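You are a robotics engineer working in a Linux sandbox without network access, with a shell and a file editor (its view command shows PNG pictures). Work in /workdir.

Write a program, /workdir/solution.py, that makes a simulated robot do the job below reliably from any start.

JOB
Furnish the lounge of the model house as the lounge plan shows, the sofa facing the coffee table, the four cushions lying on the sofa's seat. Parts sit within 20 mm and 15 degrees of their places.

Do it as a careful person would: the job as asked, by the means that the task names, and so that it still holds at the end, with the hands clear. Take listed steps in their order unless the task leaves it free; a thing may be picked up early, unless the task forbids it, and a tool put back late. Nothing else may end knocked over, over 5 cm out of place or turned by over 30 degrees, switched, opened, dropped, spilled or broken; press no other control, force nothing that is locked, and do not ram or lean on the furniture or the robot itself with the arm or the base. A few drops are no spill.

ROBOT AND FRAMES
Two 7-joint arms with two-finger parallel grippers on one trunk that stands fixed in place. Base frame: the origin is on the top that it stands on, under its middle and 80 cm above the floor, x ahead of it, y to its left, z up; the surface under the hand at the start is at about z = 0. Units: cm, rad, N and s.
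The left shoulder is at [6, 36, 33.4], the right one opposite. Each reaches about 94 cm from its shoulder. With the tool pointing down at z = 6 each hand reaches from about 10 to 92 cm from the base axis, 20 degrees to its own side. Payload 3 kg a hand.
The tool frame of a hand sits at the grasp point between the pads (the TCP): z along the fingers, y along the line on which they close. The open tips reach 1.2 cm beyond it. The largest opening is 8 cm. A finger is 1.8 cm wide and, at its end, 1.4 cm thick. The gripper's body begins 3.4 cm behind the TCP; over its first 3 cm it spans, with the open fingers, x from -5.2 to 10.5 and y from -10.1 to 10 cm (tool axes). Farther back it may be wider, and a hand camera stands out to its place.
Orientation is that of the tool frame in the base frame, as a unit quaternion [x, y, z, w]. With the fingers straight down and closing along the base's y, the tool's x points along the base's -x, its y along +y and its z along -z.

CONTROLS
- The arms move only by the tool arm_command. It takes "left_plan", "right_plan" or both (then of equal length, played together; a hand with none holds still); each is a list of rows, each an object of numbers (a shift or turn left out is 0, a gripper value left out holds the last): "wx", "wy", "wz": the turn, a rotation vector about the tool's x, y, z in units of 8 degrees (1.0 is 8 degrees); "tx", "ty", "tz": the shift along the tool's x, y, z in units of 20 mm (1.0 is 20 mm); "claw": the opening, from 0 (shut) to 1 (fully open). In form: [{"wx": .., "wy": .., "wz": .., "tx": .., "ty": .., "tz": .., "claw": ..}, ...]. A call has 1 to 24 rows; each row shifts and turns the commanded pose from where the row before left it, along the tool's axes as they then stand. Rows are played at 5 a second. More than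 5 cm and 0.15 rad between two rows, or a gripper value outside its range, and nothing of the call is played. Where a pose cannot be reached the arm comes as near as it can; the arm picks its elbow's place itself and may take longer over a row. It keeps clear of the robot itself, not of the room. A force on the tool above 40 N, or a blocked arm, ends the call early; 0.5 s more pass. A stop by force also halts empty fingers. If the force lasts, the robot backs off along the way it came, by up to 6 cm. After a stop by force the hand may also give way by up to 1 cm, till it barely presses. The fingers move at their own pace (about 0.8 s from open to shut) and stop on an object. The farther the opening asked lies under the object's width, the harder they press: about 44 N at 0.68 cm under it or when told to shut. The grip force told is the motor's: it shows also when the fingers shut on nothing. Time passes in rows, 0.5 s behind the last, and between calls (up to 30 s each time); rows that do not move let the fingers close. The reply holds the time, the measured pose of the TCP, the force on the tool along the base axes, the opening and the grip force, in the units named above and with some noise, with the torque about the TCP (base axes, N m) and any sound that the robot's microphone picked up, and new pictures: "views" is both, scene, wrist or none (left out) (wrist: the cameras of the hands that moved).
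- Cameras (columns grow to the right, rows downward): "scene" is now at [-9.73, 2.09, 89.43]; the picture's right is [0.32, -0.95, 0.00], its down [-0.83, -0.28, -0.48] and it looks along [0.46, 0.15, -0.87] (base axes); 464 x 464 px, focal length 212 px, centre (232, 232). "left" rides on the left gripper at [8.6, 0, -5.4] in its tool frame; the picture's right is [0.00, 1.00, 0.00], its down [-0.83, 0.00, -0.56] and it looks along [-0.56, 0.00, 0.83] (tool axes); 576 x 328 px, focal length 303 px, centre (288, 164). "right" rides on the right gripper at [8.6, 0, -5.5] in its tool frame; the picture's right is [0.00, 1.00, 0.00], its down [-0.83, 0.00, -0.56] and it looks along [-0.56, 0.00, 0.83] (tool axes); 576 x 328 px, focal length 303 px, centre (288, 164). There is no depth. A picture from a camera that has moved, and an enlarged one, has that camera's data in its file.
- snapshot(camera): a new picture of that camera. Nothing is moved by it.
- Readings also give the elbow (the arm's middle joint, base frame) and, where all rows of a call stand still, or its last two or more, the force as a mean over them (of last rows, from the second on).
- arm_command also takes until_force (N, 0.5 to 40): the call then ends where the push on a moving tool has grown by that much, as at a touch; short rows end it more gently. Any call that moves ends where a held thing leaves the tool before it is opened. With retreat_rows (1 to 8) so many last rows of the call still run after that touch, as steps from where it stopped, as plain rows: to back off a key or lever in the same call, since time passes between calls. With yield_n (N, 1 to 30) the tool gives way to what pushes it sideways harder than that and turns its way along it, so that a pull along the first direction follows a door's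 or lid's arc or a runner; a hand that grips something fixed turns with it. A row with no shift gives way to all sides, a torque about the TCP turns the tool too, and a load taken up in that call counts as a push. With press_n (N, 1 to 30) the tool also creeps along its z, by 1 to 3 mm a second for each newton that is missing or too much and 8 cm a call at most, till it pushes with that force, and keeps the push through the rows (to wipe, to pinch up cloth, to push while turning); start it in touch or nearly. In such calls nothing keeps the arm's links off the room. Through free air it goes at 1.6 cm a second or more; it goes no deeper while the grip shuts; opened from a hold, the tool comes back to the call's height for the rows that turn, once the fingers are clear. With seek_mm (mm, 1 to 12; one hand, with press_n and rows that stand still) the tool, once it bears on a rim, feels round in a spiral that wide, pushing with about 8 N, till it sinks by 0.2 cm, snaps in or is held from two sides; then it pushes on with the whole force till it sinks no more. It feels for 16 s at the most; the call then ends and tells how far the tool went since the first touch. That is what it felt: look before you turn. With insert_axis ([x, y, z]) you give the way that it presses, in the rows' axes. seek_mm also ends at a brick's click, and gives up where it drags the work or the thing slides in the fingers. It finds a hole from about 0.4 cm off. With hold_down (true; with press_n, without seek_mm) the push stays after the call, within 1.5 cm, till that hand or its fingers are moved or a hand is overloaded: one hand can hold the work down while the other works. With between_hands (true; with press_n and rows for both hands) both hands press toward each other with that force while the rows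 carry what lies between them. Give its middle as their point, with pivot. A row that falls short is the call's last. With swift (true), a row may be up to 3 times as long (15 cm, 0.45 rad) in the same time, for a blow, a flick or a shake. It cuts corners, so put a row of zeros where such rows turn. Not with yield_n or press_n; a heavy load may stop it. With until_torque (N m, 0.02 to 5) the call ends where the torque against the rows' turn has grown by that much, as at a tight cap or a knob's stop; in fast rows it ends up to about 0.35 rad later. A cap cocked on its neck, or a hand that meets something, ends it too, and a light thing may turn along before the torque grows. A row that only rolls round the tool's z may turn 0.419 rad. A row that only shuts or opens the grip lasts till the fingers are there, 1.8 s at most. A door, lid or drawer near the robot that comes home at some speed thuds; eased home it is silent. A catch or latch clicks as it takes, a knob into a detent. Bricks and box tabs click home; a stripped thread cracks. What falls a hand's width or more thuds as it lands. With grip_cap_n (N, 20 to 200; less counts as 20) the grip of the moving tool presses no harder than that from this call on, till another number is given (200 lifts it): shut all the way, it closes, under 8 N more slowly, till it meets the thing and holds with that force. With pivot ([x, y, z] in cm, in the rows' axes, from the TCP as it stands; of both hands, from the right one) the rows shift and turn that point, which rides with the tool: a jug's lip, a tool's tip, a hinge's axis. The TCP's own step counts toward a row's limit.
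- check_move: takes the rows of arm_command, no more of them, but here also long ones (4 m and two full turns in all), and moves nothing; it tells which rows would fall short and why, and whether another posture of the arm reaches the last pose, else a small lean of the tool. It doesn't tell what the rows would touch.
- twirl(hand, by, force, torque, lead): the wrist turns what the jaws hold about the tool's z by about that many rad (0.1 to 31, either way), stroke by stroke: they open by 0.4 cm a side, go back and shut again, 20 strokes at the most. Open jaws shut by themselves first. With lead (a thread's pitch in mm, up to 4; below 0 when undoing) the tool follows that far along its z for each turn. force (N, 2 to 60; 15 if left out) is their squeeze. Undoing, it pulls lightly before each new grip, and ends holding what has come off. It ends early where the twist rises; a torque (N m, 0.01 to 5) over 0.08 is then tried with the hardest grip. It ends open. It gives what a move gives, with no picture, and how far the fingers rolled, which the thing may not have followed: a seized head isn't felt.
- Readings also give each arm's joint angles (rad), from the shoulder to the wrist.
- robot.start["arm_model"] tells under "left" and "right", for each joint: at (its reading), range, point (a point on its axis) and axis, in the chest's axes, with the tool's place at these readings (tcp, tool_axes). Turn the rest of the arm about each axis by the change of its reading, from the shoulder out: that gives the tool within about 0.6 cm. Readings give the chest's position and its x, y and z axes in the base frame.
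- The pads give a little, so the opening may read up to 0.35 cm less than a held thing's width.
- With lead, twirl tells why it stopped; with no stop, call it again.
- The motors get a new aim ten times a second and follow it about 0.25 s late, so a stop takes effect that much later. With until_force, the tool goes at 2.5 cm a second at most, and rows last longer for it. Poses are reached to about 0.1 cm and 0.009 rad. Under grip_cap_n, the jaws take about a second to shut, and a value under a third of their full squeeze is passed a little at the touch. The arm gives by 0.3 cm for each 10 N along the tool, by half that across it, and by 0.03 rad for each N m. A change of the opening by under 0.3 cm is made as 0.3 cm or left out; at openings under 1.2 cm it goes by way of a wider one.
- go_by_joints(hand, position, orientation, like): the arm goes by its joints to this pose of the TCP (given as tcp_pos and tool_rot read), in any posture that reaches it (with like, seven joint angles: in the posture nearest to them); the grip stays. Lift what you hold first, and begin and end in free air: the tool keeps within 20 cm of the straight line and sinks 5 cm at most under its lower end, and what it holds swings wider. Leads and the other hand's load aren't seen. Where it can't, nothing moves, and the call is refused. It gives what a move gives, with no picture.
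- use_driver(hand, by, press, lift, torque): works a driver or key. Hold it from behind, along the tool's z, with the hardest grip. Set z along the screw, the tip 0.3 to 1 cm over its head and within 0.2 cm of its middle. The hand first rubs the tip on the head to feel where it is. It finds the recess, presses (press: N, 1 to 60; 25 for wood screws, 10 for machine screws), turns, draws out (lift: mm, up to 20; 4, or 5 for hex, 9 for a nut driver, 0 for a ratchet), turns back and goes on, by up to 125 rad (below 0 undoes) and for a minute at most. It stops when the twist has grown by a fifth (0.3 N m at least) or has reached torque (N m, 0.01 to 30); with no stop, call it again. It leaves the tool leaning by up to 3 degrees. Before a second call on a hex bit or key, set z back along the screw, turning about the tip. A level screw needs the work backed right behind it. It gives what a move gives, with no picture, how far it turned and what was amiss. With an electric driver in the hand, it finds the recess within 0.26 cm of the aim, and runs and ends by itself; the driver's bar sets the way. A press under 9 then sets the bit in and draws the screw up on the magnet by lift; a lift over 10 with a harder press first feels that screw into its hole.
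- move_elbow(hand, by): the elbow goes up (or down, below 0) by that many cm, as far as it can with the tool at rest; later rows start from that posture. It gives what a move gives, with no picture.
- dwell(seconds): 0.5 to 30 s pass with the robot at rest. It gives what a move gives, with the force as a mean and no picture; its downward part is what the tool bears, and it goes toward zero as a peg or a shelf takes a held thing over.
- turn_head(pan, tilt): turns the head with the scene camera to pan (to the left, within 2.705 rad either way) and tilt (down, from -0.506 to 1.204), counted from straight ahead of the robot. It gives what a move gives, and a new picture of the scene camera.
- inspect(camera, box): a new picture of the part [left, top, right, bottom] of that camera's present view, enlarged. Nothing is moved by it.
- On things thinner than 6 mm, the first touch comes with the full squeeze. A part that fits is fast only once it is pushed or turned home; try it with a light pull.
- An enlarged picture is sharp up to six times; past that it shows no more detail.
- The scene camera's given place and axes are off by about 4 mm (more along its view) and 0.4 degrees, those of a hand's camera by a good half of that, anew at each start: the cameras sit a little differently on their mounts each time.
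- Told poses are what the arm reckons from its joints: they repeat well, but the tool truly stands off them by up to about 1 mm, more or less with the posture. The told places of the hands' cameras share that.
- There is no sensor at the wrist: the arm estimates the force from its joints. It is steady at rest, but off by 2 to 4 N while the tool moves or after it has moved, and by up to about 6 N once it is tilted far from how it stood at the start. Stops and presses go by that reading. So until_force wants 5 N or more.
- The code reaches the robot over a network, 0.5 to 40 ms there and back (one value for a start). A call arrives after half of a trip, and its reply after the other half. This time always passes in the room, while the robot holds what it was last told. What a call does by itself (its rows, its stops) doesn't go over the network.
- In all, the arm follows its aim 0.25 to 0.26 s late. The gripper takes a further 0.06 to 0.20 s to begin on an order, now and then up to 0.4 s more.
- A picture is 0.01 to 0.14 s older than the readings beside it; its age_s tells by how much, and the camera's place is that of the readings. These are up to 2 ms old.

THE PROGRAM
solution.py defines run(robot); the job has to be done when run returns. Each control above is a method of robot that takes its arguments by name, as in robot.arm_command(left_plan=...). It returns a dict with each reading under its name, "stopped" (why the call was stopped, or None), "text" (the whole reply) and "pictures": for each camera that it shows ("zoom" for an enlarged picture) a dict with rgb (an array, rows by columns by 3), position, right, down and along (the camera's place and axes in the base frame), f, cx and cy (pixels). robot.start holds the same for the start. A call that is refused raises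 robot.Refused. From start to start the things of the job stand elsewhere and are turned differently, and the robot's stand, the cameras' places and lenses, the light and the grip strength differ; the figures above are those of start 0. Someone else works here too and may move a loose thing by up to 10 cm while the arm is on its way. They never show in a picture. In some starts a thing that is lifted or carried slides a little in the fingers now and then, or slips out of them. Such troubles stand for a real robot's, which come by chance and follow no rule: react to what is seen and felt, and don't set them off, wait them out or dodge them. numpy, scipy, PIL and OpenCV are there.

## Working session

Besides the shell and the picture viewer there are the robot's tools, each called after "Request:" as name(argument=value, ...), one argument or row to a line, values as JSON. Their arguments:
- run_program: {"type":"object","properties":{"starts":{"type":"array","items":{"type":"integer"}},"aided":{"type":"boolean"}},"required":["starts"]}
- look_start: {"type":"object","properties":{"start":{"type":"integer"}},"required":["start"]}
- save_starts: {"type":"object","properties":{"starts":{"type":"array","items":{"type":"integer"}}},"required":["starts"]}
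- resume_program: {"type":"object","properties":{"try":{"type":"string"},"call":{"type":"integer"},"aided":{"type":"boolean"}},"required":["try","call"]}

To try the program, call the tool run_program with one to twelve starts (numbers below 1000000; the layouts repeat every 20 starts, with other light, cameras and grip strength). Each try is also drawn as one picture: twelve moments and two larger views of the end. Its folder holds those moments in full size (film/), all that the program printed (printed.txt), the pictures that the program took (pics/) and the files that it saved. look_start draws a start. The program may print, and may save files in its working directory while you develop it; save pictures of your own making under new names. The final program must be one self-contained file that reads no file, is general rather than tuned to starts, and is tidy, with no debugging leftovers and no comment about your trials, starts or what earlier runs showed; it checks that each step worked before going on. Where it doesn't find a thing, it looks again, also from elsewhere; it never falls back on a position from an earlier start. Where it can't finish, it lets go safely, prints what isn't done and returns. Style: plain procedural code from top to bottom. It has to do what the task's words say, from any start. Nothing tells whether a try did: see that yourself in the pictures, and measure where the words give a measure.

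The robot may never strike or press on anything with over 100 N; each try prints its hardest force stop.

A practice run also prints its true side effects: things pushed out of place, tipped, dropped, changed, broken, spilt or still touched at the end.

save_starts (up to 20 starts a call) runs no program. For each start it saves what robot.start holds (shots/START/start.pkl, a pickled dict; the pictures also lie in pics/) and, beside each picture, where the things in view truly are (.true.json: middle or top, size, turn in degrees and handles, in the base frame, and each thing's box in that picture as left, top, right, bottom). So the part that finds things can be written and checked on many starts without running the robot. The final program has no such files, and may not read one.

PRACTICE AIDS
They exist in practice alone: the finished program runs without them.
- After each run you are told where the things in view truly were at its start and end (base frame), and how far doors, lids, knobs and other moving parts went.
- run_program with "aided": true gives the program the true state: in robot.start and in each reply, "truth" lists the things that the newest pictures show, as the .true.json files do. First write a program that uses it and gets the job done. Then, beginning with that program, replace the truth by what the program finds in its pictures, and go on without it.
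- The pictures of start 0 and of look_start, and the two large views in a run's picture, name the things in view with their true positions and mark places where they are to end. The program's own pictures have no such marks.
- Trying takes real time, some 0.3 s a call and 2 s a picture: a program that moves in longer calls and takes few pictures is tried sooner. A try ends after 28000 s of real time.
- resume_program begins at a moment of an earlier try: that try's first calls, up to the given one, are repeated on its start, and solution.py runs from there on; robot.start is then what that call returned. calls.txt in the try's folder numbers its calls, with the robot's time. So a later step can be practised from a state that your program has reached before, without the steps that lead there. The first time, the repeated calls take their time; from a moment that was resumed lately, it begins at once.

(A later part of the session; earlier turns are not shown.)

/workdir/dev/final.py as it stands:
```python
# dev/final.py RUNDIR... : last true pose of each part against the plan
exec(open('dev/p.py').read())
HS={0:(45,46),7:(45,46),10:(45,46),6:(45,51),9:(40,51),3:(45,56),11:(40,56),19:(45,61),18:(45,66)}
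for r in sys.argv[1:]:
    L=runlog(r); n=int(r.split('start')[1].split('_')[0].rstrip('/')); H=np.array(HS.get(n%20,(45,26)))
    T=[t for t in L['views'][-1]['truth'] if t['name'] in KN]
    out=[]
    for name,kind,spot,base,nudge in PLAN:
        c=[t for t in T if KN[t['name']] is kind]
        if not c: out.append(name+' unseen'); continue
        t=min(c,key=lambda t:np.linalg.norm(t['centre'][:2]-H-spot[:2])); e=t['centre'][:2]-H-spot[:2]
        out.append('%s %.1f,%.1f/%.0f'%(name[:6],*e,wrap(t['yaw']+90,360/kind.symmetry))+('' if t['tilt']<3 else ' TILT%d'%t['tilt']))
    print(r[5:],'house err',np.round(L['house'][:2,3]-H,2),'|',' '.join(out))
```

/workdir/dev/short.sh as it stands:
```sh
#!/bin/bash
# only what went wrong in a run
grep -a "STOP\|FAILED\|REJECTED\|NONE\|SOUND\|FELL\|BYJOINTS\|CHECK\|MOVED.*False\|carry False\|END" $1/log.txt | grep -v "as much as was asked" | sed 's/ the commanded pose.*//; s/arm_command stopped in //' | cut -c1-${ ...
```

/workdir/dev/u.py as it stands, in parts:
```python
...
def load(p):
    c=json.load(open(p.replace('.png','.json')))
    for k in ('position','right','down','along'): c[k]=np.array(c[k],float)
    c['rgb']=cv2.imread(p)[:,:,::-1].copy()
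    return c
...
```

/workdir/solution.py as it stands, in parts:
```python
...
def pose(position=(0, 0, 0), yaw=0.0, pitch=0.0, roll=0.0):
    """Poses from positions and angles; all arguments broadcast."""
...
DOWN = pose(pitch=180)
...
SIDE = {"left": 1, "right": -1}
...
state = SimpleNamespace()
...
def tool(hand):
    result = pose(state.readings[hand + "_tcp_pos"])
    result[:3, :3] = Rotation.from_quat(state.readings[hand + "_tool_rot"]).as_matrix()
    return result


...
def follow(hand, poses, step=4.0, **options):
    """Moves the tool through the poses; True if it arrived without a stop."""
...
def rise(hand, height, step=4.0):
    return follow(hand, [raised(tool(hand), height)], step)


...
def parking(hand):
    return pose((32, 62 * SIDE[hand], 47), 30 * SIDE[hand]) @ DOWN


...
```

Request:
run_program(
  starts=[6,17,9,10],
  aided=true,
)

```text
start 6: the program ran to its end; ended at 643 s after 440 calls; force stops 0; side effects: none; picture: runs/023_start6/film.png
truly, at the start (base frame, cm): miniature grey sofa middle [30.0, 53.0, 3.2], turned 0.0 degrees; miniature cushion middle [50.0, -5.6, 0.4], turned -24.0 degrees; miniature console table middle [30.6, 9.9, 1.9], turned -81.0 degrees; miniature floor lamp middle [23.4, -3.3, 4.2], turned 88.0 degrees; miniature coffee table middle [39.6, 3.4, 1.1], turned -105.0 degrees; miniature box tree middle [59.7, 41.3, 12.8], turned -90.0 degrees; model house middle [45.0, 51.0, 20.6], turned -90.0 degrees; miniature log middle [58.9, 42.8, 4.7], turned -90.0 degrees; miniature log middle [58.7, 42.0, 4.4], turned -90.0 degrees; miniature log middle [59.0, 43.5, 4.4], turned -90.0 degrees; miniature log middle [58.7, 43.4, 3.5], turned -90.0 degrees; miniature log middle [59.0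, 41.5, 3.4], turned -90.0 degrees; miniature log middle [58.9, 44.0, 3.4], turned -90.0 degrees; keep box lid middle [65.6, -10.0, 5.9], turned to -0.0 degrees (shut 0.0, open 105.0); miniature armchair middle [48.0, 0.5, 1.8], turned -10.0 degrees; miniature armchair middle [47.5, 8.5, 1.8], turned 5.0 degrees
truly, at the end (base frame, cm): miniature grey sofa middle [44.1, 40.6, 3.2], turned -90.0 degrees; miniature cushion middle [38.0, 42.0, 3.7], turned -1.0 degrees; miniature cushion middle [42.0, 42.0, 3.7], turned -1.0 degrees; miniature cushion middle [46.0, 41.9, 3.7], turned 89.0 degrees; miniature cushion middle [49.9, 41.9, 3.7], turned 0.0 degrees; miniature console table middle [44.1, 34.3, 3.1], turned -90.0 degrees; miniature potted palm middle [47.5, 34.2, 6.0], turned -82.0 degrees; miniature floor lamp middle [54.2, 33.9, 5.4], turned -88.0 degrees; miniature coffee table middle [43.9, 48.9, 2.3], turned -90.0 degrees; curing box door middle [51.0, -44.6, 15.2], turned to 0.0 degrees (shut 0.0, open 115.0); miniature dining chair middle [39.0, 65.8, 3.5], turned -90.0 degrees; miniature dining chair middle [42.4, 66.0, 3.5], turned -90.0 degrees
truly, parts that move: keep box lid turns from 0 (shut) to 105 (open) degrees: -0 at the start, -0 to -0 on the way, -0 at the end; curing box door turns from 0 (shut) to 115 (open) degrees: 0 at the start, 0 to 0 on the way, 0 at the end; miniature lamp switch slides from 0 (shut) to 4 (open) mm: 0 at the start, 0 to 0 on the way, 0 at the end
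The lounge is furnished as the plan shows.

start 17: the program ran to its end; ended at 922 s after 611 calls; force stops 0; side effects: none; picture: runs/023_start17/film.png
truly, at the start (base frame, cm): miniature grey sofa middle [30.0, 28.0, 3.2], turned 0.0 degrees; miniature console table middle [36.8, -13.5, 1.9], turned -90.0 degrees; miniature floor lamp middle [37.1, -35.1, 4.2], turned 18.0 degrees; miniature coffee table middle [49.5, -32.6, 1.1], turned 179.0 degrees; keep box lid middle [65.6, -35.0, 5.9], turned to -0.0 degrees (shut 0.0, open 105.0); miniature box tree middle [59.7, 16.3, 12.8], turned -90.0 degrees; wooden keep box middle [66.0, -35.0, 2.8], turned -90.0 degrees; floor veneer strip middle [52.0, -35.7, 0.1], turned 2.0 degrees; resin armchair print middle [48.5, -46.1, 2.2], turned 0.0 degrees; floor veneer strip middle [52.0, -32.5, 0.1], turned 0.0 degrees; miniature armchair middle [48.0, -24.5, 1.8], turned -10.0 degrees; sanding block middle [66.0, -48.5, 1.5], turned 0.0 degrees; steel drip tray middle [48.5, -49.6, 0.6], turned -90.0 degrees; soft dusting brush middle [37.5, -39.6, 0.5], turned -1.0 degrees; resin footstool print middle [48.5, -53.6, 1.5], turned 0.0 degrees; miniature log middle [58.9, 17.8, 4.7], turned -90.0 degrees
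truly, at the end (base frame, cm): miniature grey sofa middle [43.9, 15.6, 3.2], turned -89.0 degrees; miniature cushion middle [37.9, 17.1, 3.7], turned 90.0 degrees; miniature cushion middle [41.7, 17.0, 3.7], turned -179.0 degrees; miniature cushion middle [45.7, 17.1, 3.7], turned -89.0 degrees; miniature cushion middle [49.5, 16.9, 3.7], turned -89.0 degrees; miniature console table middle [43.9, 9.6, 3.1], turned -90.0 degrees; miniature potted palm middle [47.3, 9.6, 6.0], turned -92.0 degrees; miniature floor lamp middle [54.2, 9.2, 5.4], turned -97.0 degrees; miniature coffee table middle [44.0, 24.1, 2.3], turned 89.0 degrees; curing box door middle [51.0, -69.6, 15.2], turned to 0.0 degrees (shut 0.0, open 115.0); engraver hood middle [38.9, 93.0, 26.3], turned to -0.0 degrees (shut 0.0, open 135.0); grey paint pot lid middle [39.5, -65.0, 5.4], turned -90.0 degrees; right work clamp middle [46.8, 84.8, 12.0], turned to 90.0 degrees (shut 0.0, open 90.0)
truly, parts that move: keep box lid turns from 0 (shut) to 105 (open) degrees: -0 at the start, -0 to -0 on the way, -0 at the end; engraver hood turns from 0 (shut) to 135 (open) degrees: -0 at the start, -0 to -0 on the way, -0 at the end; right work clamp turns from 0 (shut) to 90 (open) degrees: 90 at the start, 90 to 90 on the way, 90 at the end; curing box door turns from 0 (shut) to 115 (open) degrees: 0 at the start, 0 to 0 on the way, 0 at the end; miniature lamp switch slides from 0 (shut) to 4 (open) mm: 0 at the start, 0 to 0 on the way, 0 at the end
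The lounge is furnished as the plan shows.

start 9: the program ran to its end; ended at 761 s after 485 calls; force stops 1, the hardest at 40 N; side effects: none; picture: runs/023_start9/film.png
truly, at the start (base frame, cm): miniature grey sofa middle [25.0, 53.0, 3.2], turned 0.0 degrees; miniature console table middle [30.8, 10.3, 1.9], turned -94.0 degrees; miniature floor lamp middle [20.6, 12.0, 4.2], turned 78.0 degrees; miniature coffee table middle [33.4, 2.3, 1.1], turned 84.0 degrees; keep box lid middle [60.6, -10.0, 5.9], turned to -0.0 degrees (shut 0.0, open 105.0); miniature rug middle [57.4, 6.2, 0.1], its own corners [[50.4, 11.6, 0.1], [50.3, 1.8, 0.1], [64.2, 1.0, 0.1], [64.3, 10.8, 0.1]], 100% lying open; miniature box tree middle [54.7, 41.3, 12.8], turned -90.0 degrees; miniature armchair middle [42.5, 8.5, 1.8], turned 5.0 degrees; model house middle [40.0, 51.0, 20.6], turned -90.0 degrees; miniature armchair middle [43.0, 0.5, 1.8], turned -10.0 degrees; wooden keep box middle [61.0, -10.0, 2.8], turned -90.0 degrees; miniature dining table middle [37.8, 69.4, 3.4], turned -90.0 degrees; floor veneer strip middle [47.0, -7.5, 0.1], turned 0.0 degrees; miniature dining chair middle [40.9, 65.9, 3.5], turned -91.0 degrees; miniature dining chair middle [37.4, 66.0, 3.5], turned -90.0 degrees; miniature dining chair middle [34.0, 65.8, 3.5], turned -90.0 degrees
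truly, at the end (base frame, cm): miniature grey sofa middle [39.0, 40.9, 3.2], turned -90.0 degrees; miniature cushion middle [33.0, 42.2, 3.7], turned 180.0 degrees; miniature cushion middle [40.8, 42.5, 3.7], turned -180.0 degrees; miniature cushion middle [36.9, 42.2, 3.7], turned 90.0 degrees; miniature cushion middle [44.6, 42.1, 3.7], turned -90.0 degrees; miniature console table middle [38.8, 34.8, 3.1], turned -90.0 degrees; miniature potted palm middle [42.3, 34.7, 6.0], turned -80.0 degrees; miniature floor lamp middle [49.1, 34.4, 5.4], turned -92.0 degrees; miniature coffee table middle [38.9, 49.4, 2.3], turned 90.0 degrees; curing box door middle [46.0, -44.6, 15.2], turned to 0.0 degrees (shut 0.0, open 115.0); miniature dining table middle [37.8, 69.4, 3.4], turned -90.0 degrees; miniature dining chair middle [34.0, 65.8, 3.5], turned -90.0 degrees; miniature dining chair middle [37.4, 66.0, 3.5], turned -90.0 degrees; miniature dining chair middle [40.9, 65.9, 3.5], turned -91.0 degrees
truly, parts that move: keep box lid turns from 0 (shut) to 105 (open) degrees: -0 at the start, -0 to -0 on the way, -0 at the end; curing box door turns from 0 (shut) to 115 (open) degrees: 0 at the start, 0 to 0 on the way, 0 at the end; miniature lamp switch slides from 0 (shut) to 4 (open) mm: 0 at the start, 0 to 0 on the way, 0 at the end
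The lounge is furnished as the plan shows.

start 10: the program ran to its end; ended at 869 s after 569 calls; force stops 0; side effects: none; picture: runs/023_start10/film.png
truly, at the start (base frame, cm): miniature grey sofa middle [30.0, 48.0, 3.2], turned 0.0 degrees; miniature console table middle [36.4, 6.0, 1.9], turned -98.0 degrees; miniature potted palm middle [45.5, -14.7, 0.7], turned 99.0 degrees; miniature floor lamp middle [33.6, -3.6, 4.2], turned -12.0 degrees; miniature coffee table middle [39.1, -2.2, 1.1], turned 8.0 degrees; miniature box tree middle [59.7, 36.3, 12.8], turned -90.0 degrees; model house middle [45.0, 46.0, 20.6], turned -90.0 degrees; miniature log middle [58.9, 37.8, 4.7], turned -90.0 degrees; miniature log middle [58.7, 37.0, 4.4], turned -90.0 degrees; miniature log middle [59.0, 38.5, 4.4], turned -90.0 degrees; miniature log middle [58.7, 38.4, 3.5], turned -90.0 degrees; miniature log middle [59.0, 36.5, 3.4], turned -90.0 degrees; miniature log middle [58.9, 39.0, 3.4], turned -90.0 degrees; miniature armchair middle [48.0, -4.5, 1.8], turned -10.0 degrees; miniature armchair middle [47.5, 3.5, 1.8], turned 5.0 degrees; keep box lid middle [65.6, -15.0, 5.9], turned to -0.0 degrees (shut 0.0, open 105.0)
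truly, at the end (base frame, cm): miniature grey sofa middle [43.9, 35.8, 3.2], turned -90.0 degrees; miniature cushion middle [49.8, 37.1, 3.7], turned 180.0 degrees; miniature cushion middle [42.0, 37.1, 3.7], turned 90.0 degrees; miniature cushion middle [46.1, 37.1, 3.7], turned 0.0 degrees; miniature cushion middle [38.2, 37.0, 3.7], turned 0.0 degrees; miniature console table middle [44.0, 29.6, 3.1], turned -90.0 degrees; miniature potted palm middle [47.4, 29.5, 6.0], turned -86.0 degrees; miniature floor lamp middle [54.1, 29.2, 5.4], turned -93.0 degrees; miniature coffee table middle [44.0, 44.2, 2.3], turned 90.0 degrees; curing box door middle [51.0, -49.6, 15.2], turned to 0.0 degrees (shut 0.0, open 115.0); miniature dining table middle [42.8, 64.4, 3.4], turned -90.0 degrees; miniature dining chair middle [39.0, 60.8, 3.5], turned -90.0 degrees; miniature dining chair middle [42.4, 61.0, 3.5], turned -90.0 degrees
truly, parts that move: keep box lid turns from 0 (shut) to 105 (open) degrees: -0 at the start, -0 to -0 on the way, -0 at the end; curing box door turns from 0 (shut) to 115 (open) degrees: 0 at the start, 0 to 0 on the way, 0 at the end; miniature lamp switch slides from 0 (shut) to 4 (open) mm: 0 at the start, 0 to 0 on the way, 0 at the end
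The lounge is furnished as the plan shows.
```

```bash
cd /workdir; python3 dev/final.py runs/023_start{6,17,9,10}; for s in 6 17 9 10; do echo == $s; dev/short.sh runs/023_start$s; grep -ac PERCHED runs/023_start$s/log.txt; grep -a DEBUGERR runs/023_start$s/log.txt | head -3; done
```

```text
023_start6 house err [-0.09 -0.24] | lamp -0.0,-0.3/2 sofa 0.1,0.1/0 coffee -0.1,-0.3/0 back b 0.1,0.7/0 back g 0.0,0.7/-1 front  0.0,0.8/-1 front  -0.2,0.8/-1 consol 0.1,-1.2/0 palm 0.0,-1.2/8
023_start17 house err [-0.09 -0.01] | lamp -0.0,0.0/-7 sofa -0.1,0.1/1 coffee 0.0,-0.1/-1 back b -0.3,0.7/1 back g -0.3,0.9/1 front  -0.3,0.8/1 front  -0.3,0.9/0 consol -0.1,-0.8/0 palm -0.2,-0.8/-2
023_start9 house err [-0.26  0.21] | lamp -0.1,0.2/-2 sofa 0.0,0.4/0 coffee -0.1,0.2/0 back b -0.2,0.9/0 back g -0.2,1.3/0 front  -0.1,1.0/0 front  -0.2,1.0/0 consol -0.2,-0.7/0 palm -0.2,-0.7/10
023_start10 house err [-0.14 -0.05] | lamp -0.1,0.0/-3 sofa -0.1,0.3/0 coffee 0.0,0.0/0 back b -0.0,0.9/0 back g 0.1,0.9/0 front  0.0,0.9/0 front  0.0,0.8/0 consol 0.0,-0.8/0 palm -0.1,-0.9/4
== 6
[123] MOVED sofa False t=281 clock 201
[197]  plan back blue cushion direct/via [18.1, 19.6, 21.6] NONE
[395] MOVED back blue cushion False t=708 clock 584
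[440] END t=775 cpu=104
0
== 17
[146]  plan coffee table direct/via [21.2, 24.2] NONE
[366]  plan coffee table direct/via [21.2, 23.7] NONE
[369]    FELL SHORT right [43.1, -0.3, 26.8] of [41.5, 18.0, 26.7] elbows [-10.5, 40.72, 61.21] [34.39, -35.8, 49.48] q [2.854, -1.045, -1.541, 1.857,
[370]    CHECK right_plan 5 rows (row 2: joint 1 at its end (1 is at the shoulder); short by 3.6 cm and 0.175 rad; another posture of the arm r
[383]    CHECK right_plan 4 rows (row 3: joint 1 at its end (1 is at the shoulder); short by 7.9 cm and 0.0 rad; another posture of the arm rea
[396]    CHECK right_plan 4 rows (row 2: joint 1 at its end (1 is at the shoulder); short by 2.1 cm and 0.0 rad; another posture of the arm rea
[399]    CHECK right_plan 4 rows (row 2: joint 1 at its end (1 is at the shoulder); short by 2.8 cm and 0.0 rad; another posture of the arm rea
[435]    FELL SHORT right [42.6, 10.8, 11.2] of [42.0, 24.1, 5.4] elbows [-11.0, 41.39, 60.78] [38.59, -37.01, 30.91] q [2.855, -1.653, -1.559, 1.951,
[435]   carry False w 3.74 at [42.6, 10.8, 11.2]
[443] MOVED coffee table False t=795 clock 674
[465]    FELL SHORT right [39.9, 11.1, 8.7] of [42.9, 24.2, 4.7] elbows [-11.0, 41.39, 60.78] [38.31, -36.81, 28.59] q [2.859, -1.723, -1.581, 1.995, 
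[465]   carry False w 3.74 at [39.9, 11.1, 8.7]
[473] MOVED coffee table False t=845 clock 718
[496]    FELL SHORT right [40.0, 11.1, 8.7] of [42.9, 24.1, 4.6] elbows [-10.9, 41.41, 60.8] [38.3, -36.91, 28.5] q [2.854, -1.723, -1.583, 2.0, -1.72
[496]   carry False w 3.71 at [40.0, 11.1, 8.7]
[504] MOVED coffee table False t=898 clock 768
[527]    FELL SHORT right [39.8, 11.0, 8.6] of [42.9, 24.2, 4.6] elbows [-10.9, 41.3, 60.81] [38.29, -36.89, 28.82] q [2.855, -1.714, -1.59, 2.004, -1
[527]   carry False w 3.71 at [39.8, 11.0, 8.6]
[535] MOVED coffee table False t=952 clock 819
[536]    CHECK right_plan 9 rows (row 5: joint 1 at its end (1 is at the shoulder); short by 0.6 cm and 0.017 rad; another posture of the arm r
[537]    CHECK right_plan 14 rows (row 10: joint 1 at its end (1 is at the shoulder); short by 1.7 cm and 0.157 rad; another posture of the arm 
[550]    CHECK right_plan 4 rows (row 2: joint 1 at its end (1 is at the shoulder); short by 2.8 cm and 0.0 rad; another posture of the arm rea
[553]    CHECK right_plan 4 rows (row 2: joint 1 at its end (1 is at the shoulder); short by 2.9 cm and 0.0 rad; another posture of the arm rea
[611] END t=1060 cpu=127
0
== 9
[ 92] MOVED lamp False t=228 clock 150
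[159] MOVED sofa False t=346 clock 263
[232]  plan back blue cushion direct/via [12.5, 11.4, 16.4] NONE
[431]    STOP row 7 (right hand): the force on the tool passed its limit at 40 N (the readings are from after the stop);
[437] MOVED back blue cushion False t=822 clock 690
[485] END t=901 cpu=111
0
== 10
[196] MOVED back blue cushion False t=421 clock 334
[365]  plan palm direct/via [12.9, 12.1, 14.0] NONE
[412] MOVED palm False t=759 clock 657
[445] MOVED palm False t=809 clock 706
[460]   glance palm #102 0.13 err -0.85,-4.19,-0.75 yaw -62 lean 0/138 REJECTED
[460]   pick FAILED w 8.0
[460] MOVED palm False t=830 clock 724
[511] MOVED palm False t=896 clock 784
[569] END t=989 cpu=131
1
```

```bash
cd /workdir && awk -F'[][]' '$2>=395 && $2<=440' runs/023_start9/log.txt | cut -c1-210; sed -n '420,434p' runs/023_start9/calls.txt | cut -c1-250
```

```text
[404]  scan [39.8, 41.2, 3.0] 1.4 90 views [88, 89, 90, 91]
[404]    search floor lamp 0.74 err -0.13,0.04,-0.05 yaw -0 lean 1/0; 0.36
[404]    search grey sofa 0.85 err -0.32,-0.09,-0.05 yaw 0 lean 0/0; 0.60
[404]    search coffee table 0.81 err -0.22,-0.03,-0.05 yaw 1 lean 0/0; 0.47
[404]    search cushion 0.74 err -0.19,0.00,-0.00 yaw 1 lean 0/0 tint 0.03; 0.46; 0.45; 0.45; 0.45; 0.42
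[404]    search cushion 0.79 err -0.18,-0.07,-0.00 yaw 1 lean 0/0 tint 0.04; 0.54 err 0.15,0.89,0.65 yaw 13 lean 90/0 tint -0.00; 0.53 err -0.45,0.88,0.65 yaw -15 lean 90/0 tint 0.01; 0.46; 0.43; 0.42
[404]    search cushion 0.75 err -0.16,-0.08,-0.00 yaw 1 lean 0/0 tint 0.20; 0.54 err 0.08,0.79,0.65 yaw 14 lean 90/0 tint 0.21; 0.54 err 0.08,0.79,0.65 yaw 14 lean 90/0 tint 0.21; 0.50; 0.43; 0.42
[404]    search console table 0.74 err -0.15,-0.09,-0.05 yaw 0 lean 0/0; 0.46
[404]    search potted palm 0.83 err -0.07,-0.02,-0.05 yaw -2 lean 0/0; 0.37
[414]  scan [16.1, 8.2, 0.6] 2.0 0 views [92, 93, 94, 95]
[414]    search cushion 0.91 err -0.06,0.13,0.00 yaw 0 lean 0/0 tint 0.16; 0.56 err -0.10,-0.69,0.65 yaw -2 lean 90/0 tint 0.13; 0.55 err -0.42,-0.56,0.65 yaw 11 lean 90/0 tint 0.14; 0.54 err -0.32,-0.23,0.65 y
[416]   parked left [-1.131, -0.621, 0.251, 2.293, 0.15, 1.463, -0.415]
[417]  plan back blue cushion direct/via [8.9, 7.1, 11.9] right pick [16.1, 8.2, 1.2] yaw 69 lean 0 drop [33.9, 3.2, 1.2] yaw 45 lean 0
[421]   glance back blue cushion #96 0.85 err 0.12,0.09,0.00 yaw -0 lean 0/0 
[425]   lower stop -0.00 F [1.0, 0.6, 0.1]
[426]   pick ok w 1.94
[428]   carry True w 1.94 at [33.9, 3.1, 2.7]
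[431]    STOP arm_command stopped in row 7 (right hand): the force on the tool passed its limit at 40 N (the readings are from after the stop); the commanded pose is now the measured one w [8.0, 1.94]
[431]   lower stop 0.31 F [-1.8, 0.3, 2.0]
[437]   glance back blue cushion #97 0.93 err 0.09,0.02,-0.00 yaw -1 lean 0/0 
[437] MOVED back blue cushion False t=822 clock 690
420 664.1 s arm_command
421 664.1 s inspect
422 667.9 s arm_command
423 668.7 s arm_command
424 672.6 s arm_command
425 674.6 s arm_command
426 676.1 s arm_command
427 677.3 s arm_command
428 680.6 s arm_command
429 681.4 s arm_command
430 682.5 s arm_command
431 684.4 s arm_command
432 685.3 s arm_command
433 686.7 s arm_command
434 687.6 s arm_command
```

```bash
cd /workdir && grep -a "parked right\|BYJOINTS" runs/023_start17/log.txt | cut -c1-200; python3 - <<'E'
import pickle
L=pickle.load(open('/workdir/runs/023_start17/log.pkl','rb'))
last=None
for i,v in enumerate(L['views']):
    q=v['readings']['right_joint angles']
    if last is None or max(abs(a-b) for a,b in zip(q,last))>.6: print(i,v['call'],v['tag'],v['readings']['right_tcp_pos'],q); last=q
E
```

```text
[101]   parked right [0.618, -1.148, -0.792, 2.222, -0.738, 1.836, 0.511]
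[158]   parked right [0.696, -1.204, -0.794, 2.206, -0.777, 1.89, 0.567]
[194]   parked right [0.674, -1.194, -0.792, 2.211, -0.768, 1.885, 0.553]
[401]   parked right [0.963, -1.47, -0.744, 2.173, -0.935, 2.143, 0.756]
[555]   parked right [0.929, -1.443, -0.749, 2.183, -0.92, 2.112, 0.742]
[611]   parked right [0.925, -1.428, -0.757, 2.178, -0.918, 2.107, 0.735]
0 4 calib  [55.46, -37.04, 47.0] [-0.033, -0.211, 0.01, 1.951, 0.002, 1.401, -0.023]
4 15 scan  [45.82, -26.88, 26.95] [0.056, -0.305, 0.162, 2.553, 0.075, 0.962, 0.166]
28 80 glance lamp [36.89, -35.15, 12.93] [0.517, -0.202, -0.546, 2.862, -0.11, 0.677, -2.864]
29 98 glance lamp [54.21, 9.31, 14.15] [1.213, 0.574, -0.483, 1.913, 0.567, 0.574, -0.681]
30 105 scan  [32.05, -62.04, 46.84] [0.618, -1.148, -0.792, 2.222, -0.738, 1.836, 0.511]
34 118 glance sofa [30.12, 28.01, 15.51] [1.436, 0.625, -0.264, 1.663, 0.194, 0.871, -0.475]
35 136 glance sofa [43.82, 15.7, 15.14] [1.518, 0.602, -0.637, 1.847, 0.464, 0.843, 0.649]
36 140 scan  [49.2, -32.54, 26.58] [1.173, -0.12, -1.159, 2.267, 0.113, 1.285, 0.511]
44 163 glance back blue cushion [32.37, -61.81, 47.07] [0.695, -1.204, -0.792, 2.208, -0.777, 1.89, 0.565]
46 186 scan  [37.88, -29.48, 25.07] [1.382, -0.789, -1.161, 2.553, -0.51, 1.44, 0.702]
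50 199 glance back grey cushion [31.99, -61.96, 46.97] [0.674, -1.192, -0.792, 2.211, -0.768, 1.883, 0.553]
80 360 scan  [49.11, -32.33, 26.7] [1.555, -0.642, -1.436, 2.258, -0.354, 1.344, 0.922]
84 374 scan  [44.88, 4.96, 29.94] [2.717, -1.18, -1.393, 1.911, -1.145, 1.663, -0.047]
88 387 scan  [44.66, 3.49, 31.6] [2.609, -0.942, -1.454, 1.948, -0.89, 1.484, 0.88]
92 405 scan  [31.93, -62.03, 47.03] [0.963, -1.468, -0.744, 2.175, -0.935, 2.142, 0.756]
96 417 scan  [49.05, -32.38, 26.56] [1.681, -1.22, -1.382, 2.208, -0.773, 1.628, 1.292]
100 427 glance coffee table [49.33, -34.66, 9.71] [1.604, -1.388, -1.679, 2.489, -1.55, 1.368, -0.613]
101 447 scan  [43.62, -1.09, 28.29] [2.583, -1.401, -1.36, 1.915, -0.92, 1.772, 1.463]
105 458 glance coffee table [42.93, -1.23, 10.86] [2.501, -1.417, -1.663, 2.251, -1.503, 1.403, -1.552]
106 478 scan  [43.52, -1.06, 27.85] [2.517, -0.967, -1.55, 1.97, -0.599, 1.489, 1.225]
110 489 glance coffee table [42.64, -1.12, 10.93] [2.505, -1.381, -1.674, 2.258, -1.485, 1.37, -1.534]
111 509 scan  [43.62, -1.02, 27.85] [2.529, -1.045, -1.522, 1.955, -0.661, 1.539, 1.274]
115 520 glance coffee table [42.71, -1.2, 10.87] [2.499, -1.442, -1.655, 2.255, -1.52, 1.428, -1.532]
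116 541 scan  [44.92, 4.92, 29.91] [2.693, -1.049, -1.454, 1.923, -1.047, 1.56, -0.086]
120 559 scan  [31.78, -61.93, 47.07] [0.929, -1.443, -0.749, 2.183, -0.92, 2.112, 0.74]
```

```bash
cd /workdir && awk -F'[][]' '$2>=350 && $2<=569' runs/023_start10/log.txt | grep -v "as much as" | cut -c1-190
```

```text
[353]   glance console #77 0.82 err -0.15,-0.06,-0.05 yaw -0 lean 0/0 
[353] MOVED console True t=670 clock 568
[365]  scan [45.0, -14.8, 0.7] 2.0 0 views [78, 79, 80, 81]
[365]    search potted palm 0.85 err -0.04,-0.10,-0.07 yaw 4 lean 75/77; 0.59
[365]  plan palm direct/via [12.9, 12.1, 14.0] NONE
[377]  scan [44.9, 36.0, 3.0] 1.4 90 views [82, 83, 84, 85]
[377]    search floor lamp 0.74 err 0.03,-0.16,-0.05 yaw 2 lean 1/0; 0.37
[377]    search grey sofa 0.83 err -0.16,-0.27,-0.05 yaw 0 lean 0/0; 0.61
[377]    search coffee table 0.85 err -0.11,-0.21,-0.05 yaw 1 lean 0/0; 0.51
[377]    search cushion 0.75 err 0.03,-0.12,-0.00 yaw -1 lean 0/0 tint 0.19; 0.47; 0.46; 0.46; 0.45; 0.45
[377]    search cushion 0.66 err -0.07,-0.03,-0.00 yaw -0 lean 0/0 tint -0.00; 0.46; 0.44; 0.43; 0.42; 0.36
[377]    search cushion 0.68 err -0.02,-0.04,-0.00 yaw -1 lean 0/0 tint 0.00; 0.52; 0.47; 0.46; 0.45; 0.45
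[377]    search cushion 0.75 err -0.07,-0.15,-0.00 yaw 1 lean 0/0 tint 0.19; 0.52; 0.52; 0.45; 0.45; 0.44
[377]    search console table 0.83 err -0.08,-0.17,-0.05 yaw -0 lean 0/0; 0.45
[389]  scan [45.0, -14.9, 0.7] 2.0 0 views [86, 87, 88, 89]
[389]    search potted palm 0.84 err -0.04,-0.11,-0.07 yaw 4 lean 75/77; 0.59
[392]  plan palm direct/via [14.9, 10.3, 13.8] left pick [45.2, -14.9, 1.3] yaw -167 lean 3 drop [25.2, 0.8, 1.3] yaw -122 lean 3
[396]   glance palm #90 0.80 err 0.06,0.07,-0.07 yaw -2 lean 75/77 
[400]   lower stop 0.03 F [0.1, -0.8, 1.4]
[401]   pick ok w 1.92
[403]   carry True w 1.92 at [25.1, 0.8, 2.7]
[406]   lower stop 0.33 F [-0.3, 0.0, 1.4]
[412]   glance palm #91 0.77 err -0.05,0.03,-0.07 yaw -3 lean 75/77 
[412] MOVED palm False t=759 clock 657
[423]  scan [25.1, 0.7, 0.7] 2.0 0 views [92, 93, 94, 95]
[423]    search potted palm 0.86 err -0.22,0.01,-0.07 yaw -9 lean 75/77; 0.86
[424]  plan palm direct/via [10.0, 15.6, 18.8] left pick [25.0, 0.8, 1.5] yaw -129 lean 51 drop [40.9, -11.3, 1.6] yaw -90 lean 24
[428]   glance palm #96 0.89 err -0.02,0.05,-0.07 yaw -6 lean 75/77 
[432]   lower stop -0.01 F [1.1, 0.9, 1.1]
[433]   pick ok w 1.88
[436]   carry True w 1.86 at [41.0, -11.4, 3.1]
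[439]   lower stop 0.17 F [-0.6, 1.3, 5.2]
[445]   glance palm #97 0.68 err -0.02,0.08,-0.05 yaw 5 lean 0/0 
[445] MOVED palm False t=809 clock 706
[455]  scan [40.9, -11.9, 1.5] 2.0 0 views [98, 99, 100, 101]
[455]    search potted palm 0.84 err -0.17,-0.07,-0.05 yaw -5 lean 0/0; 0.41
[456]  plan palm direct/via [0.2, 3.2, 8.2] left pick [40.7, -12.1, 1.4] yaw -119 lean 0 drop [47.4, 29.4, 6.2] yaw -30 lean 0
[460]   glance palm #102 0.13 err -0.85,-4.19,-0.75 yaw -62 lean 0/138 REJECTED
[460]   pick FAILED w 8.0
[460] MOVED palm False t=830 clock 724
[470]  scan [40.7, -12.1, 1.5] 2.0 0 views [103, 104, 105, 106]
[470]    search potted palm 
[470]    search PERCHED potted palm 
[480]  scan [40.7, -12.1, 1.5] 1 0 views [107, 108, 109, 110]
[480]    search potted palm 0.63 err -0.08,-0.05,0.03 yaw -173 lean 75/74; 0.63
[490]  scan [40.8, -4.9, 0.7] 2.0 30 views [111, 112, 113, 114]
[490]    search potted palm 0.88 err -0.07,-0.08,0.03 yaw -174 lean 75/74; 0.84
[491]  plan palm direct/via [7.4, 12.0, 15.8] left pick [40.9, -5.1, 1.5] yaw -46 lean 27 drop [37.3, 2.4, 1.6] yaw -135 lean 48
[494]   glance palm #115 0.51 err 0.07,0.02,0.03 yaw -173 lean 75/74 
[498]   lower stop 0.02 F [1.1, -1.0, 0.9]
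[499]   pick ok w 1.77
[502]   carry True w 1.77 at [37.4, 2.3, 3.4]
[505]   lower stop 0.24 F [3.5, -0.1, 0.3]
[511]   glance palm #116 0.65 err 0.15,0.18,-0.05 yaw -138 lean 0/0 
[511] MOVED palm False t=896 clock 784
[522]  scan [44.9, 36.0, 3.0] 1.4 90 views [117, 118, 119, 120]
[522]    search floor lamp 0.75 err 0.03,-0.17,-0.05 yaw -0 lean 1/0; 0.36
[522]    search grey sofa 0.83 err -0.18,-0.27,-0.05 yaw 0 lean 0/0; 0.51
[522]    search coffee table 0.86 err -0.12,-0.22,-0.05 yaw 0 lean 0/0; 0.51
[522]    search cushion 0.76 err 0.01,-0.13,-0.00 yaw 0 lean 0/0 tint 0.18; 0.47; 0.46; 0.45; 0.45; 0.45
[522]    search cushion 0.69 err -0.06,-0.01,-0.00 yaw -0 lean 0/0 tint -0.00; 0.46; 0.43; 0.42; 0.41; 0.37
[522]    search cushion 0.69 err -0.03,-0.03,-0.00 yaw -1 lean 0/0 tint 0.00; 0.52 err 0.19,0.66,0.65 yaw -1 lean 90/0 tint 0.01; 0.52 err 0.18,0.66,0.65 yaw -1 lean 90/0 tint 0.01; 0.52 err
[522]    search cushion 0.75 err -0.08,-0.16,-0.00 yaw 0 lean 0/0 tint 0.19; 0.52 err -0.12,0.75,0.65 yaw -8 lean 90/0 tint 0.18; 0.50; 0.48; 0.46; 0.44
[522]    search console table 0.85 err -0.08,-0.15,-0.05 yaw -0 lean 0/0; 0.41
[532]  scan [38.1, 3.0, 1.5] 2.0 0 views [121, 122, 123, 124]
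[532]    search potted palm 0.82 err -0.19,0.00,-0.05 yaw -4 lean 0/0; 0.35
[533]  plan palm direct/via [1.1, 3.6, 8.6] left pick [37.8, 2.8, 1.3] yaw -131 lean 0 drop [47.4, 29.4, 6.2] yaw 60 lean 0
[537]   glance palm #125 0.74 err -0.04,0.12,-0.05 yaw -6 lean 0/0 
[541]   lower stop -0.01 F [0.6, -1.5, 1.4]
[542]   pick ok w 1.63
[546]   carry True w 1.63 at [47.3, 29.4, 7.8]
[549]   lower stop 0.28 F [0.0, -0.9, 1.4]
[555]   glance palm #126 0.79 err -0.02,-0.04,-0.05 yaw -10 lean 0/0 
[555] MOVED palm True t=973 clock 855
[565]  scan [44.9, 36.0, 3.0] 1.4 90 views [127, 128, 129, 130]
[565]    search floor lamp 0.75 err 0.02,-0.15,-0.05 yaw 1 lean 1/0; 0.37
[565]    search grey sofa 0.84 err -0.19,-0.25,-0.05 yaw 0 lean 0/0; 0.51
[565]    search coffee table 0.85 err -0.13,-0.19,-0.05 yaw 0 lean 0/0; 0.52
[565]    search cushion 0.76 err -0.00,-0.10,-0.00 yaw 1 lean 0/0 tint 0.18; 0.48; 0.46; 0.46; 0.46; 0.45
[565]    search cushion 0.69 err -0.08,0.01,-0.00 yaw 1 lean 0/0 tint -0.00; 0.46; 0.44; 0.43; 0.42; 0.36
[565]    search cushion 0.68 err -0.05,-0.02,-0.00 yaw 0 lean 0/0 tint 0.00; 0.53 err 0.20,0.68,0.65 yaw -1 lean 90/0 tint -0.07; 0.52 err 0.28,0.68,0.65 yaw -1 lean 90/0 tint 0.01; 0.51; 0.
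[565]    search cushion 0.75 err -0.08,-0.14,-0.00 yaw 1 lean 0/0 tint 0.19; 0.53 err -0.13,0.76,0.65 yaw -9 lean 90/0 tint -0.08; 0.46; 0.45; 0.45; 0.42
[565]    search console table 0.83 err -0.09,-0.13,-0.05 yaw -0 lean 0/0; 0.49
[565]    search potted palm 0.82 err -0.01,-0.11,-0.05 yaw -2 lean 0/0; 0.38
[569] END t=989 cpu=131
```

```bash
cd /workdir && python3 - <<'E'
import pickle,numpy as np,glob
for r in sorted(glob.glob('runs/023_*')+glob.glob('runs/017_*')):
    L=pickle.load(open(r+'/log.pkl','rb')); out=[]
    for v in L['views']:
        if not v['tag'].startswith('glance'): continue
        R=v['readings']
        h=min(('left','right'),key=lambda h:R[h+'_tcp_pos'][2]); s=1 if h=='left' else -1
        S=np.array([6,36*s]); d=np.array(R[h+'_tcp_pos'][:2])-S; e=np.array(R[h+'_elbow'][:2])-S
        out.append('%s%d'%(h[0],s*(d[0]*e[1]-d[1]*e[0])/np.linalg.norm(d)))
    print(r[5:],' '.join(out))
E
cat src/*.py > solution.py; cat >> solution.py <<'E'

def run(robot):
    state.robot, state.readings = robot, robot.start
    def show(t,h='right'): print(t,state.readings[h+'_joint angles'],state.readings[h+'_elbow'],np.round(tool(h)[:3,3],1),state.readings['clock'])
    for hand in SIDE: rise(hand, 47 - tool(hand)[2, 3])
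    home={}
    for hand in SIDE:
        follow(hand, [parking(hand)]); home[hand]=state.readings[hand+'_joint angles']; show('home',hand)
    def drift():
        follow('right',[pose((35,-35,47))@DOWN,pose((33,-35,22))@DOWN,pose((33,-35,40))@DOWN,pose((38,0,40),60)@DOWN,pose((32,28,30),90)@DOWN]); show('far')
        follow('right',[pose((38,0,40),60)@DOWN,pose((38,-35,47))@DOWN,parking('right')]); show('parked')
    drift(); drift()
    state.readings=robot.move_elbow(hand='right',by=30); show('elbow'); print(state.readings['text'][:200])
    drift(); drift()
    t=parking('right')
    state.readings=robot.go_by_joints(hand='right',position=t[:3,3].tolist(),orientation=Rotation.from_matrix(t[:3,:3]).as_quat().tolist(),like=home['right']); show('joints'); print(state.readings['text'][:200])
E
```

```text
017_start12 r0 r9 r-11 r-16 l2 l-2 l6 l4 l14 l0 l10 l0 l19 l-9 l-5 l-3 l2 l0
017_start13 l2 l0 r9 r4 l2 l0 r0 r0 r-5 r-2 r-6 r5 r-9 l10 l15 l-9 l-7 r-27 r-18 l-11 l-14 l-14 l-15 l-15 l-15
017_start17 r3 r-6 r1 r-3 l2 l0 l0 l0 l2 l-1 l0 l-1 l3 l0 l-6 l-2 l0 l0 r-5 r-5 r-7 r-8 r-5 r-5 r-8 r-10 r-7 r-6 r-7 r-7 r-5 r-5 r-6 r-11 r-8 r-6 r19 r31
017_start4 r0 r7 r9 r4 l-4 l-16 l-11 l-23 l1 l1 r7 r12 l-2 l-1 l3 l1 l4 l0 l1 l1 l15 l0 r12 r11
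017_start6 l2 l0 l1 l0 l0 l0 l6 l1 l6 l0 l3 l8 l-9 l-18 l-21 l-23 l-30 l1 l-9 l-10 l-12 r14 r10 l15 l11 l14 r0
017_start9 r3 r1 l-7 l-11 l2 l1 l-5 l9 r3 r1 l13 l1 l2 l2 l-14 l-15 l-4 l-4 l-19 l-20 l-16 l-22 l-28 r0 r0 l-6 l-12 l-25 l-21 l-10 l-10 l-10 l-14 l-9 l-13 l-11 l-13 l-2 l7 l24 l23 l22 l21 l-9 l-14 l-9 l-9 l-11 l-11 l-10 l-13 l-16 l-15 l-9 l-14 l-10 l-13 l-10 l-14 l-12 l-13 l-10 l-10
023_start10 l9 l2 r7 r-3 l4 l0 r0 r0 l0 l0 l3 l0 l8 l0 l4 l0 l1 l0 l8 l4 l1 l14 l11 l4 l4 l10 l0
023_start17 r3 r-6 r-3 r-8 l2 l-2 l2 l-1 l0 l-1 l2 l0 l-5 l-2 l0 l1 r31 r29 r29 r29 l4 l0
023_start6 l2 l1 l10 l3 l1 l0 l2 l0 l5 l1 l-17 l-23 l-21 l-25 l-30 l-24 l-20 l-23 l-22 l-22 l-21 l-23
023_start9 r3 r0 l-12 l-22 l0 l0 l-14 l-13 l-20 l-19 l-7 l-7 l-8 l-18 l-18 l-20 l-28 l-25 l-21 l-21 r3 r2 l-9 l-11
```

Request:
run_program(
  starts=[17],
  aided=true,
)

```text
start 17: the program ran to its end; ended at 73 s after 18 calls; force stops 0; side effects: none; picture: runs/024_start17/film.png
truly, at the start (base frame, cm): miniature grey sofa middle [30.0, 28.0, 3.2], turned 0.0 degrees; miniature console table middle [36.8, -13.5, 1.9], turned -90.0 degrees; miniature floor lamp middle [37.1, -35.1, 4.2], turned 18.0 degrees; miniature coffee table middle [49.5, -32.6, 1.1], turned 179.0 degrees; keep box lid middle [65.6, -35.0, 5.9], turned to -0.0 degrees (shut 0.0, open 105.0); miniature box tree middle [59.7, 16.3, 12.8], turned -90.0 degrees; wooden keep box middle [66.0, -35.0, 2.8], turned -90.0 degrees; floor veneer strip middle [52.0, -35.7, 0.1], turned 2.0 degrees; resin armchair print middle [48.5, -46.1, 2.2], turned 0.0 degrees; floor veneer strip middle [52.0, -32.5, 0.1], turned 0.0 degrees; miniature armchair middle [48.0, -24.5, 1.8], turned -10.0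 degrees; sanding block middle [66.0, -48.5, 1.5], turned 0.0 degrees; steel drip tray middle [48.5, -49.6, 0.6], turned -90.0 degrees; soft dusting brush middle [37.5, -39.6, 0.5], turned -1.0 degrees; resin footstool print middle [48.5, -53.6, 1.5], turned 0.0 degrees; miniature log middle [58.9, 17.8, 4.7], turned -90.0 degrees
truly, at the end (base frame, cm): miniature grey sofa middle [30.0, 28.0, 3.2], turned 0.0 degrees; miniature console table middle [36.8, -13.5, 1.9], turned -90.0 degrees; miniature floor lamp middle [37.1, -35.1, 4.2], turned 18.0 degrees; miniature coffee table middle [49.5, -32.6, 1.1], turned 179.0 degrees; curing box door middle [51.0, -69.6, 15.2], turned to 0.0 degrees (shut 0.0, open 115.0); engraver hood middle [38.9, 93.0, 26.3], turned to -0.0 degrees (shut 0.0, open 135.0); grey paint pot lid middle [39.5, -65.0, 5.4], turned -90.0 degrees
truly, parts that move: keep box lid turns from 0 (shut) to 105 (open) degrees: -0 at the start, -0 to -0 on the way, -0 at the end; engraver hood turns from 0 (shut) to 135 (open) degrees: -0 at the start, -0 to -0 on the way, -0 at the end; curing box door turns from 0 (shut) to 115 (open) degrees: 0 at the start, 0 to 0 on the way, 0 at the end
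home [-0.093, -0.716, -0.497, 2.283, -0.316, 1.513, 0.061] [-9.59, 38.51, 61.99] [31.9 62.  47. ] 6.0
home [-0.361, -0.639, -0.309, 2.288, -0.188, 1.473, -0.068] [-6.6, -33.89, 63.5] [ 32.1 -62.   47. ] 9.1
far [-1.204, -0.714, 2.115, 1.471, 0.618, 1.3, -0.717] [4.02, -11.12, 54.48] [31.7 28.  30.2] 18.5
parked [-0.963, -0.613, 0.134, 2.295, 0.079, 1.45, -0.339] [0.4, -25.99, 63.99] [ 32. -62.  47.] 24.6
far [-1.215, -0.71, 2.121, 1.468, 0.618, 1.304, -0.719] [4.32, -11.21, 54.59] [31.9 28.  30.4] 33.7
parked [-0.958, -0.616, 0.127, 2.297, 0.073, 1.459, -0.335] [0.2, -25.9, 63.89] [ 31.8 -61.9  47.1] 39.9
elbow [-0.958, -0.616, 0.126, 2.297, 0.073, 1.459, -0.335] [0.2, -25.9, 63.89] [ 31.8 -61.9  47.1] 40.7
clock: 40.7
left_tcp_pos: [31.99, 61.94, 46.94]
left_tool_rot: [-0.259, 0.966, 0.0, 0.001]
left_contact_force: [-0.3, 1.0, -1.3]
left_moment: [-0.13, -0.08, -0.04]
left_gripper_width: 8.01
left_grasp_
far [-1.222, -0.707, 2.133, 1.471, 0.607, 1.304, -0.71] [4.4, -11.21, 54.6] [31.9 27.8 30. ] 49.7
parked [-0.944, -0.607, 0.122, 2.3, 0.073, 1.447, -0.328] [0.18, -26.29, 64.01] [ 32.2 -61.9  46.7] 55.8
far [-1.197, -0.723, 2.101, 1.475, 0.634, 1.306, -0.728] [3.9, -11.0, 54.31] [31.7 27.9 30. ] 64.9
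parked [-0.976, -0.614, 0.138, 2.295, 0.082, 1.454, -0.347] [0.5, -25.8, 63.93] [ 31.8 -62.1  47.1] 70.2
joints [-0.367, -0.642, -0.309, 2.29, -0.183, 1.47, -0.072] [-6.7, -33.8, 63.4] [ 32. -62.  47.] 72.7
clock: 72.7
left_tcp_pos: [31.99, 61.94, 46.94]
left_tool_rot: [-0.259, 0.966, 0.0, 0.001]
left_contact_force: [0.0, -0.2, -0.7]
left_moment: [-0.04, 0.1, 0.13]
left_gripper_width: 8.01
left_grasp_for
```

```bash
cd /workdir && cat dev/ed.py | head -30; sed -n 1,25p dev/arm.py
```

```text
def sub(f,a,b):
    f='/workdir/'+f; s=open(f).read(); assert s.count(a)==1,(f,a,s.count(a)); open(f,'w').write(s.replace(a,b))
def between(f,a,b,new):
    f='/workdir/'+f; s=open(f).read(); i=s.index(a); j=s.index(b,i) if b else len(s); open(f,'w').write(s[:i]+new+s[j:])
A,B,C,D,M,F,G=['src/'+n+'.py' for n in 'a_base b_models c_see d_map e_move f_look g_work'.split()]
exec(open('dev/p.py').read())
S=pickle.load(open(sorted(glob.glob('shots/*/start.pkl'))[0],'rb')); AM=S['arm_model']
def fk(hand,q):
    m=AM[hand]; J=[dict(point=a,axis=b,at=c) for a,b,c in zip(m['point'],m['axis'],m['at'])]; T=pose((0,0,33.4)); out=[]
    for j,a in zip(J,q):
        p=np.array(j['point'],float); ax=np.array(j['axis'],float)
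        out.append((place(T,[p])[0],T[:3,:3]@ax))
        R=np.eye(4); R[:3,:3]=Rotation.from_rotvec(ax*(a-j['at'])).as_matrix(); T=T@pose(p)@R@pose(-p)
    return out,place(T,[m['tcp']])[0]
def wrist(hand,q):
    J,t=fk(hand,q); p5,a5=J[4]; p6,a6=J[5]; c=p6+a6*((p5-p6)@a6); return c,a6,a5
def cyl(c,a,s,r):
    u=np.cross(a,[.3,.5,.8]); u/=np.linalg.norm(u); v=np.cross(a,u); t=np.linspace(0,6.283,30)[:,None]
    return c+a*s+r*(np.cos(t)*u+np.sin(t)*v)
if __name__=='__main__':
    pass
    O=pickle.load(open('runs/018_start1/hand.pkl','rb'))[:1]+pickle.load(open('runs/019_start1/hand.pkl','rb'))[::4]; ims=[]
    for p,T,q in O:
        v=make_view(p,SimpleNamespace(shift=np.zeros(3),gains=np.ones(3)),[]); im=np.ascontiguousarray(p['rgb'])
        c,a,_=wrist('right',q); print(fk('right',q)[1],T[:3,3],c,a)
        for s,col in ((-10,(255,0,0)),(-5,(255,160,0)),(0,(0,200,0)),(5,(0,200,255)),(10,(0,0,255))):
            cv2.polylines(im,[np.int32(project(v,cyl(c,a,s,5.5)))],True,col,1)
        ims.append(im)
    save('v/a.png',tile(ims,3))
```

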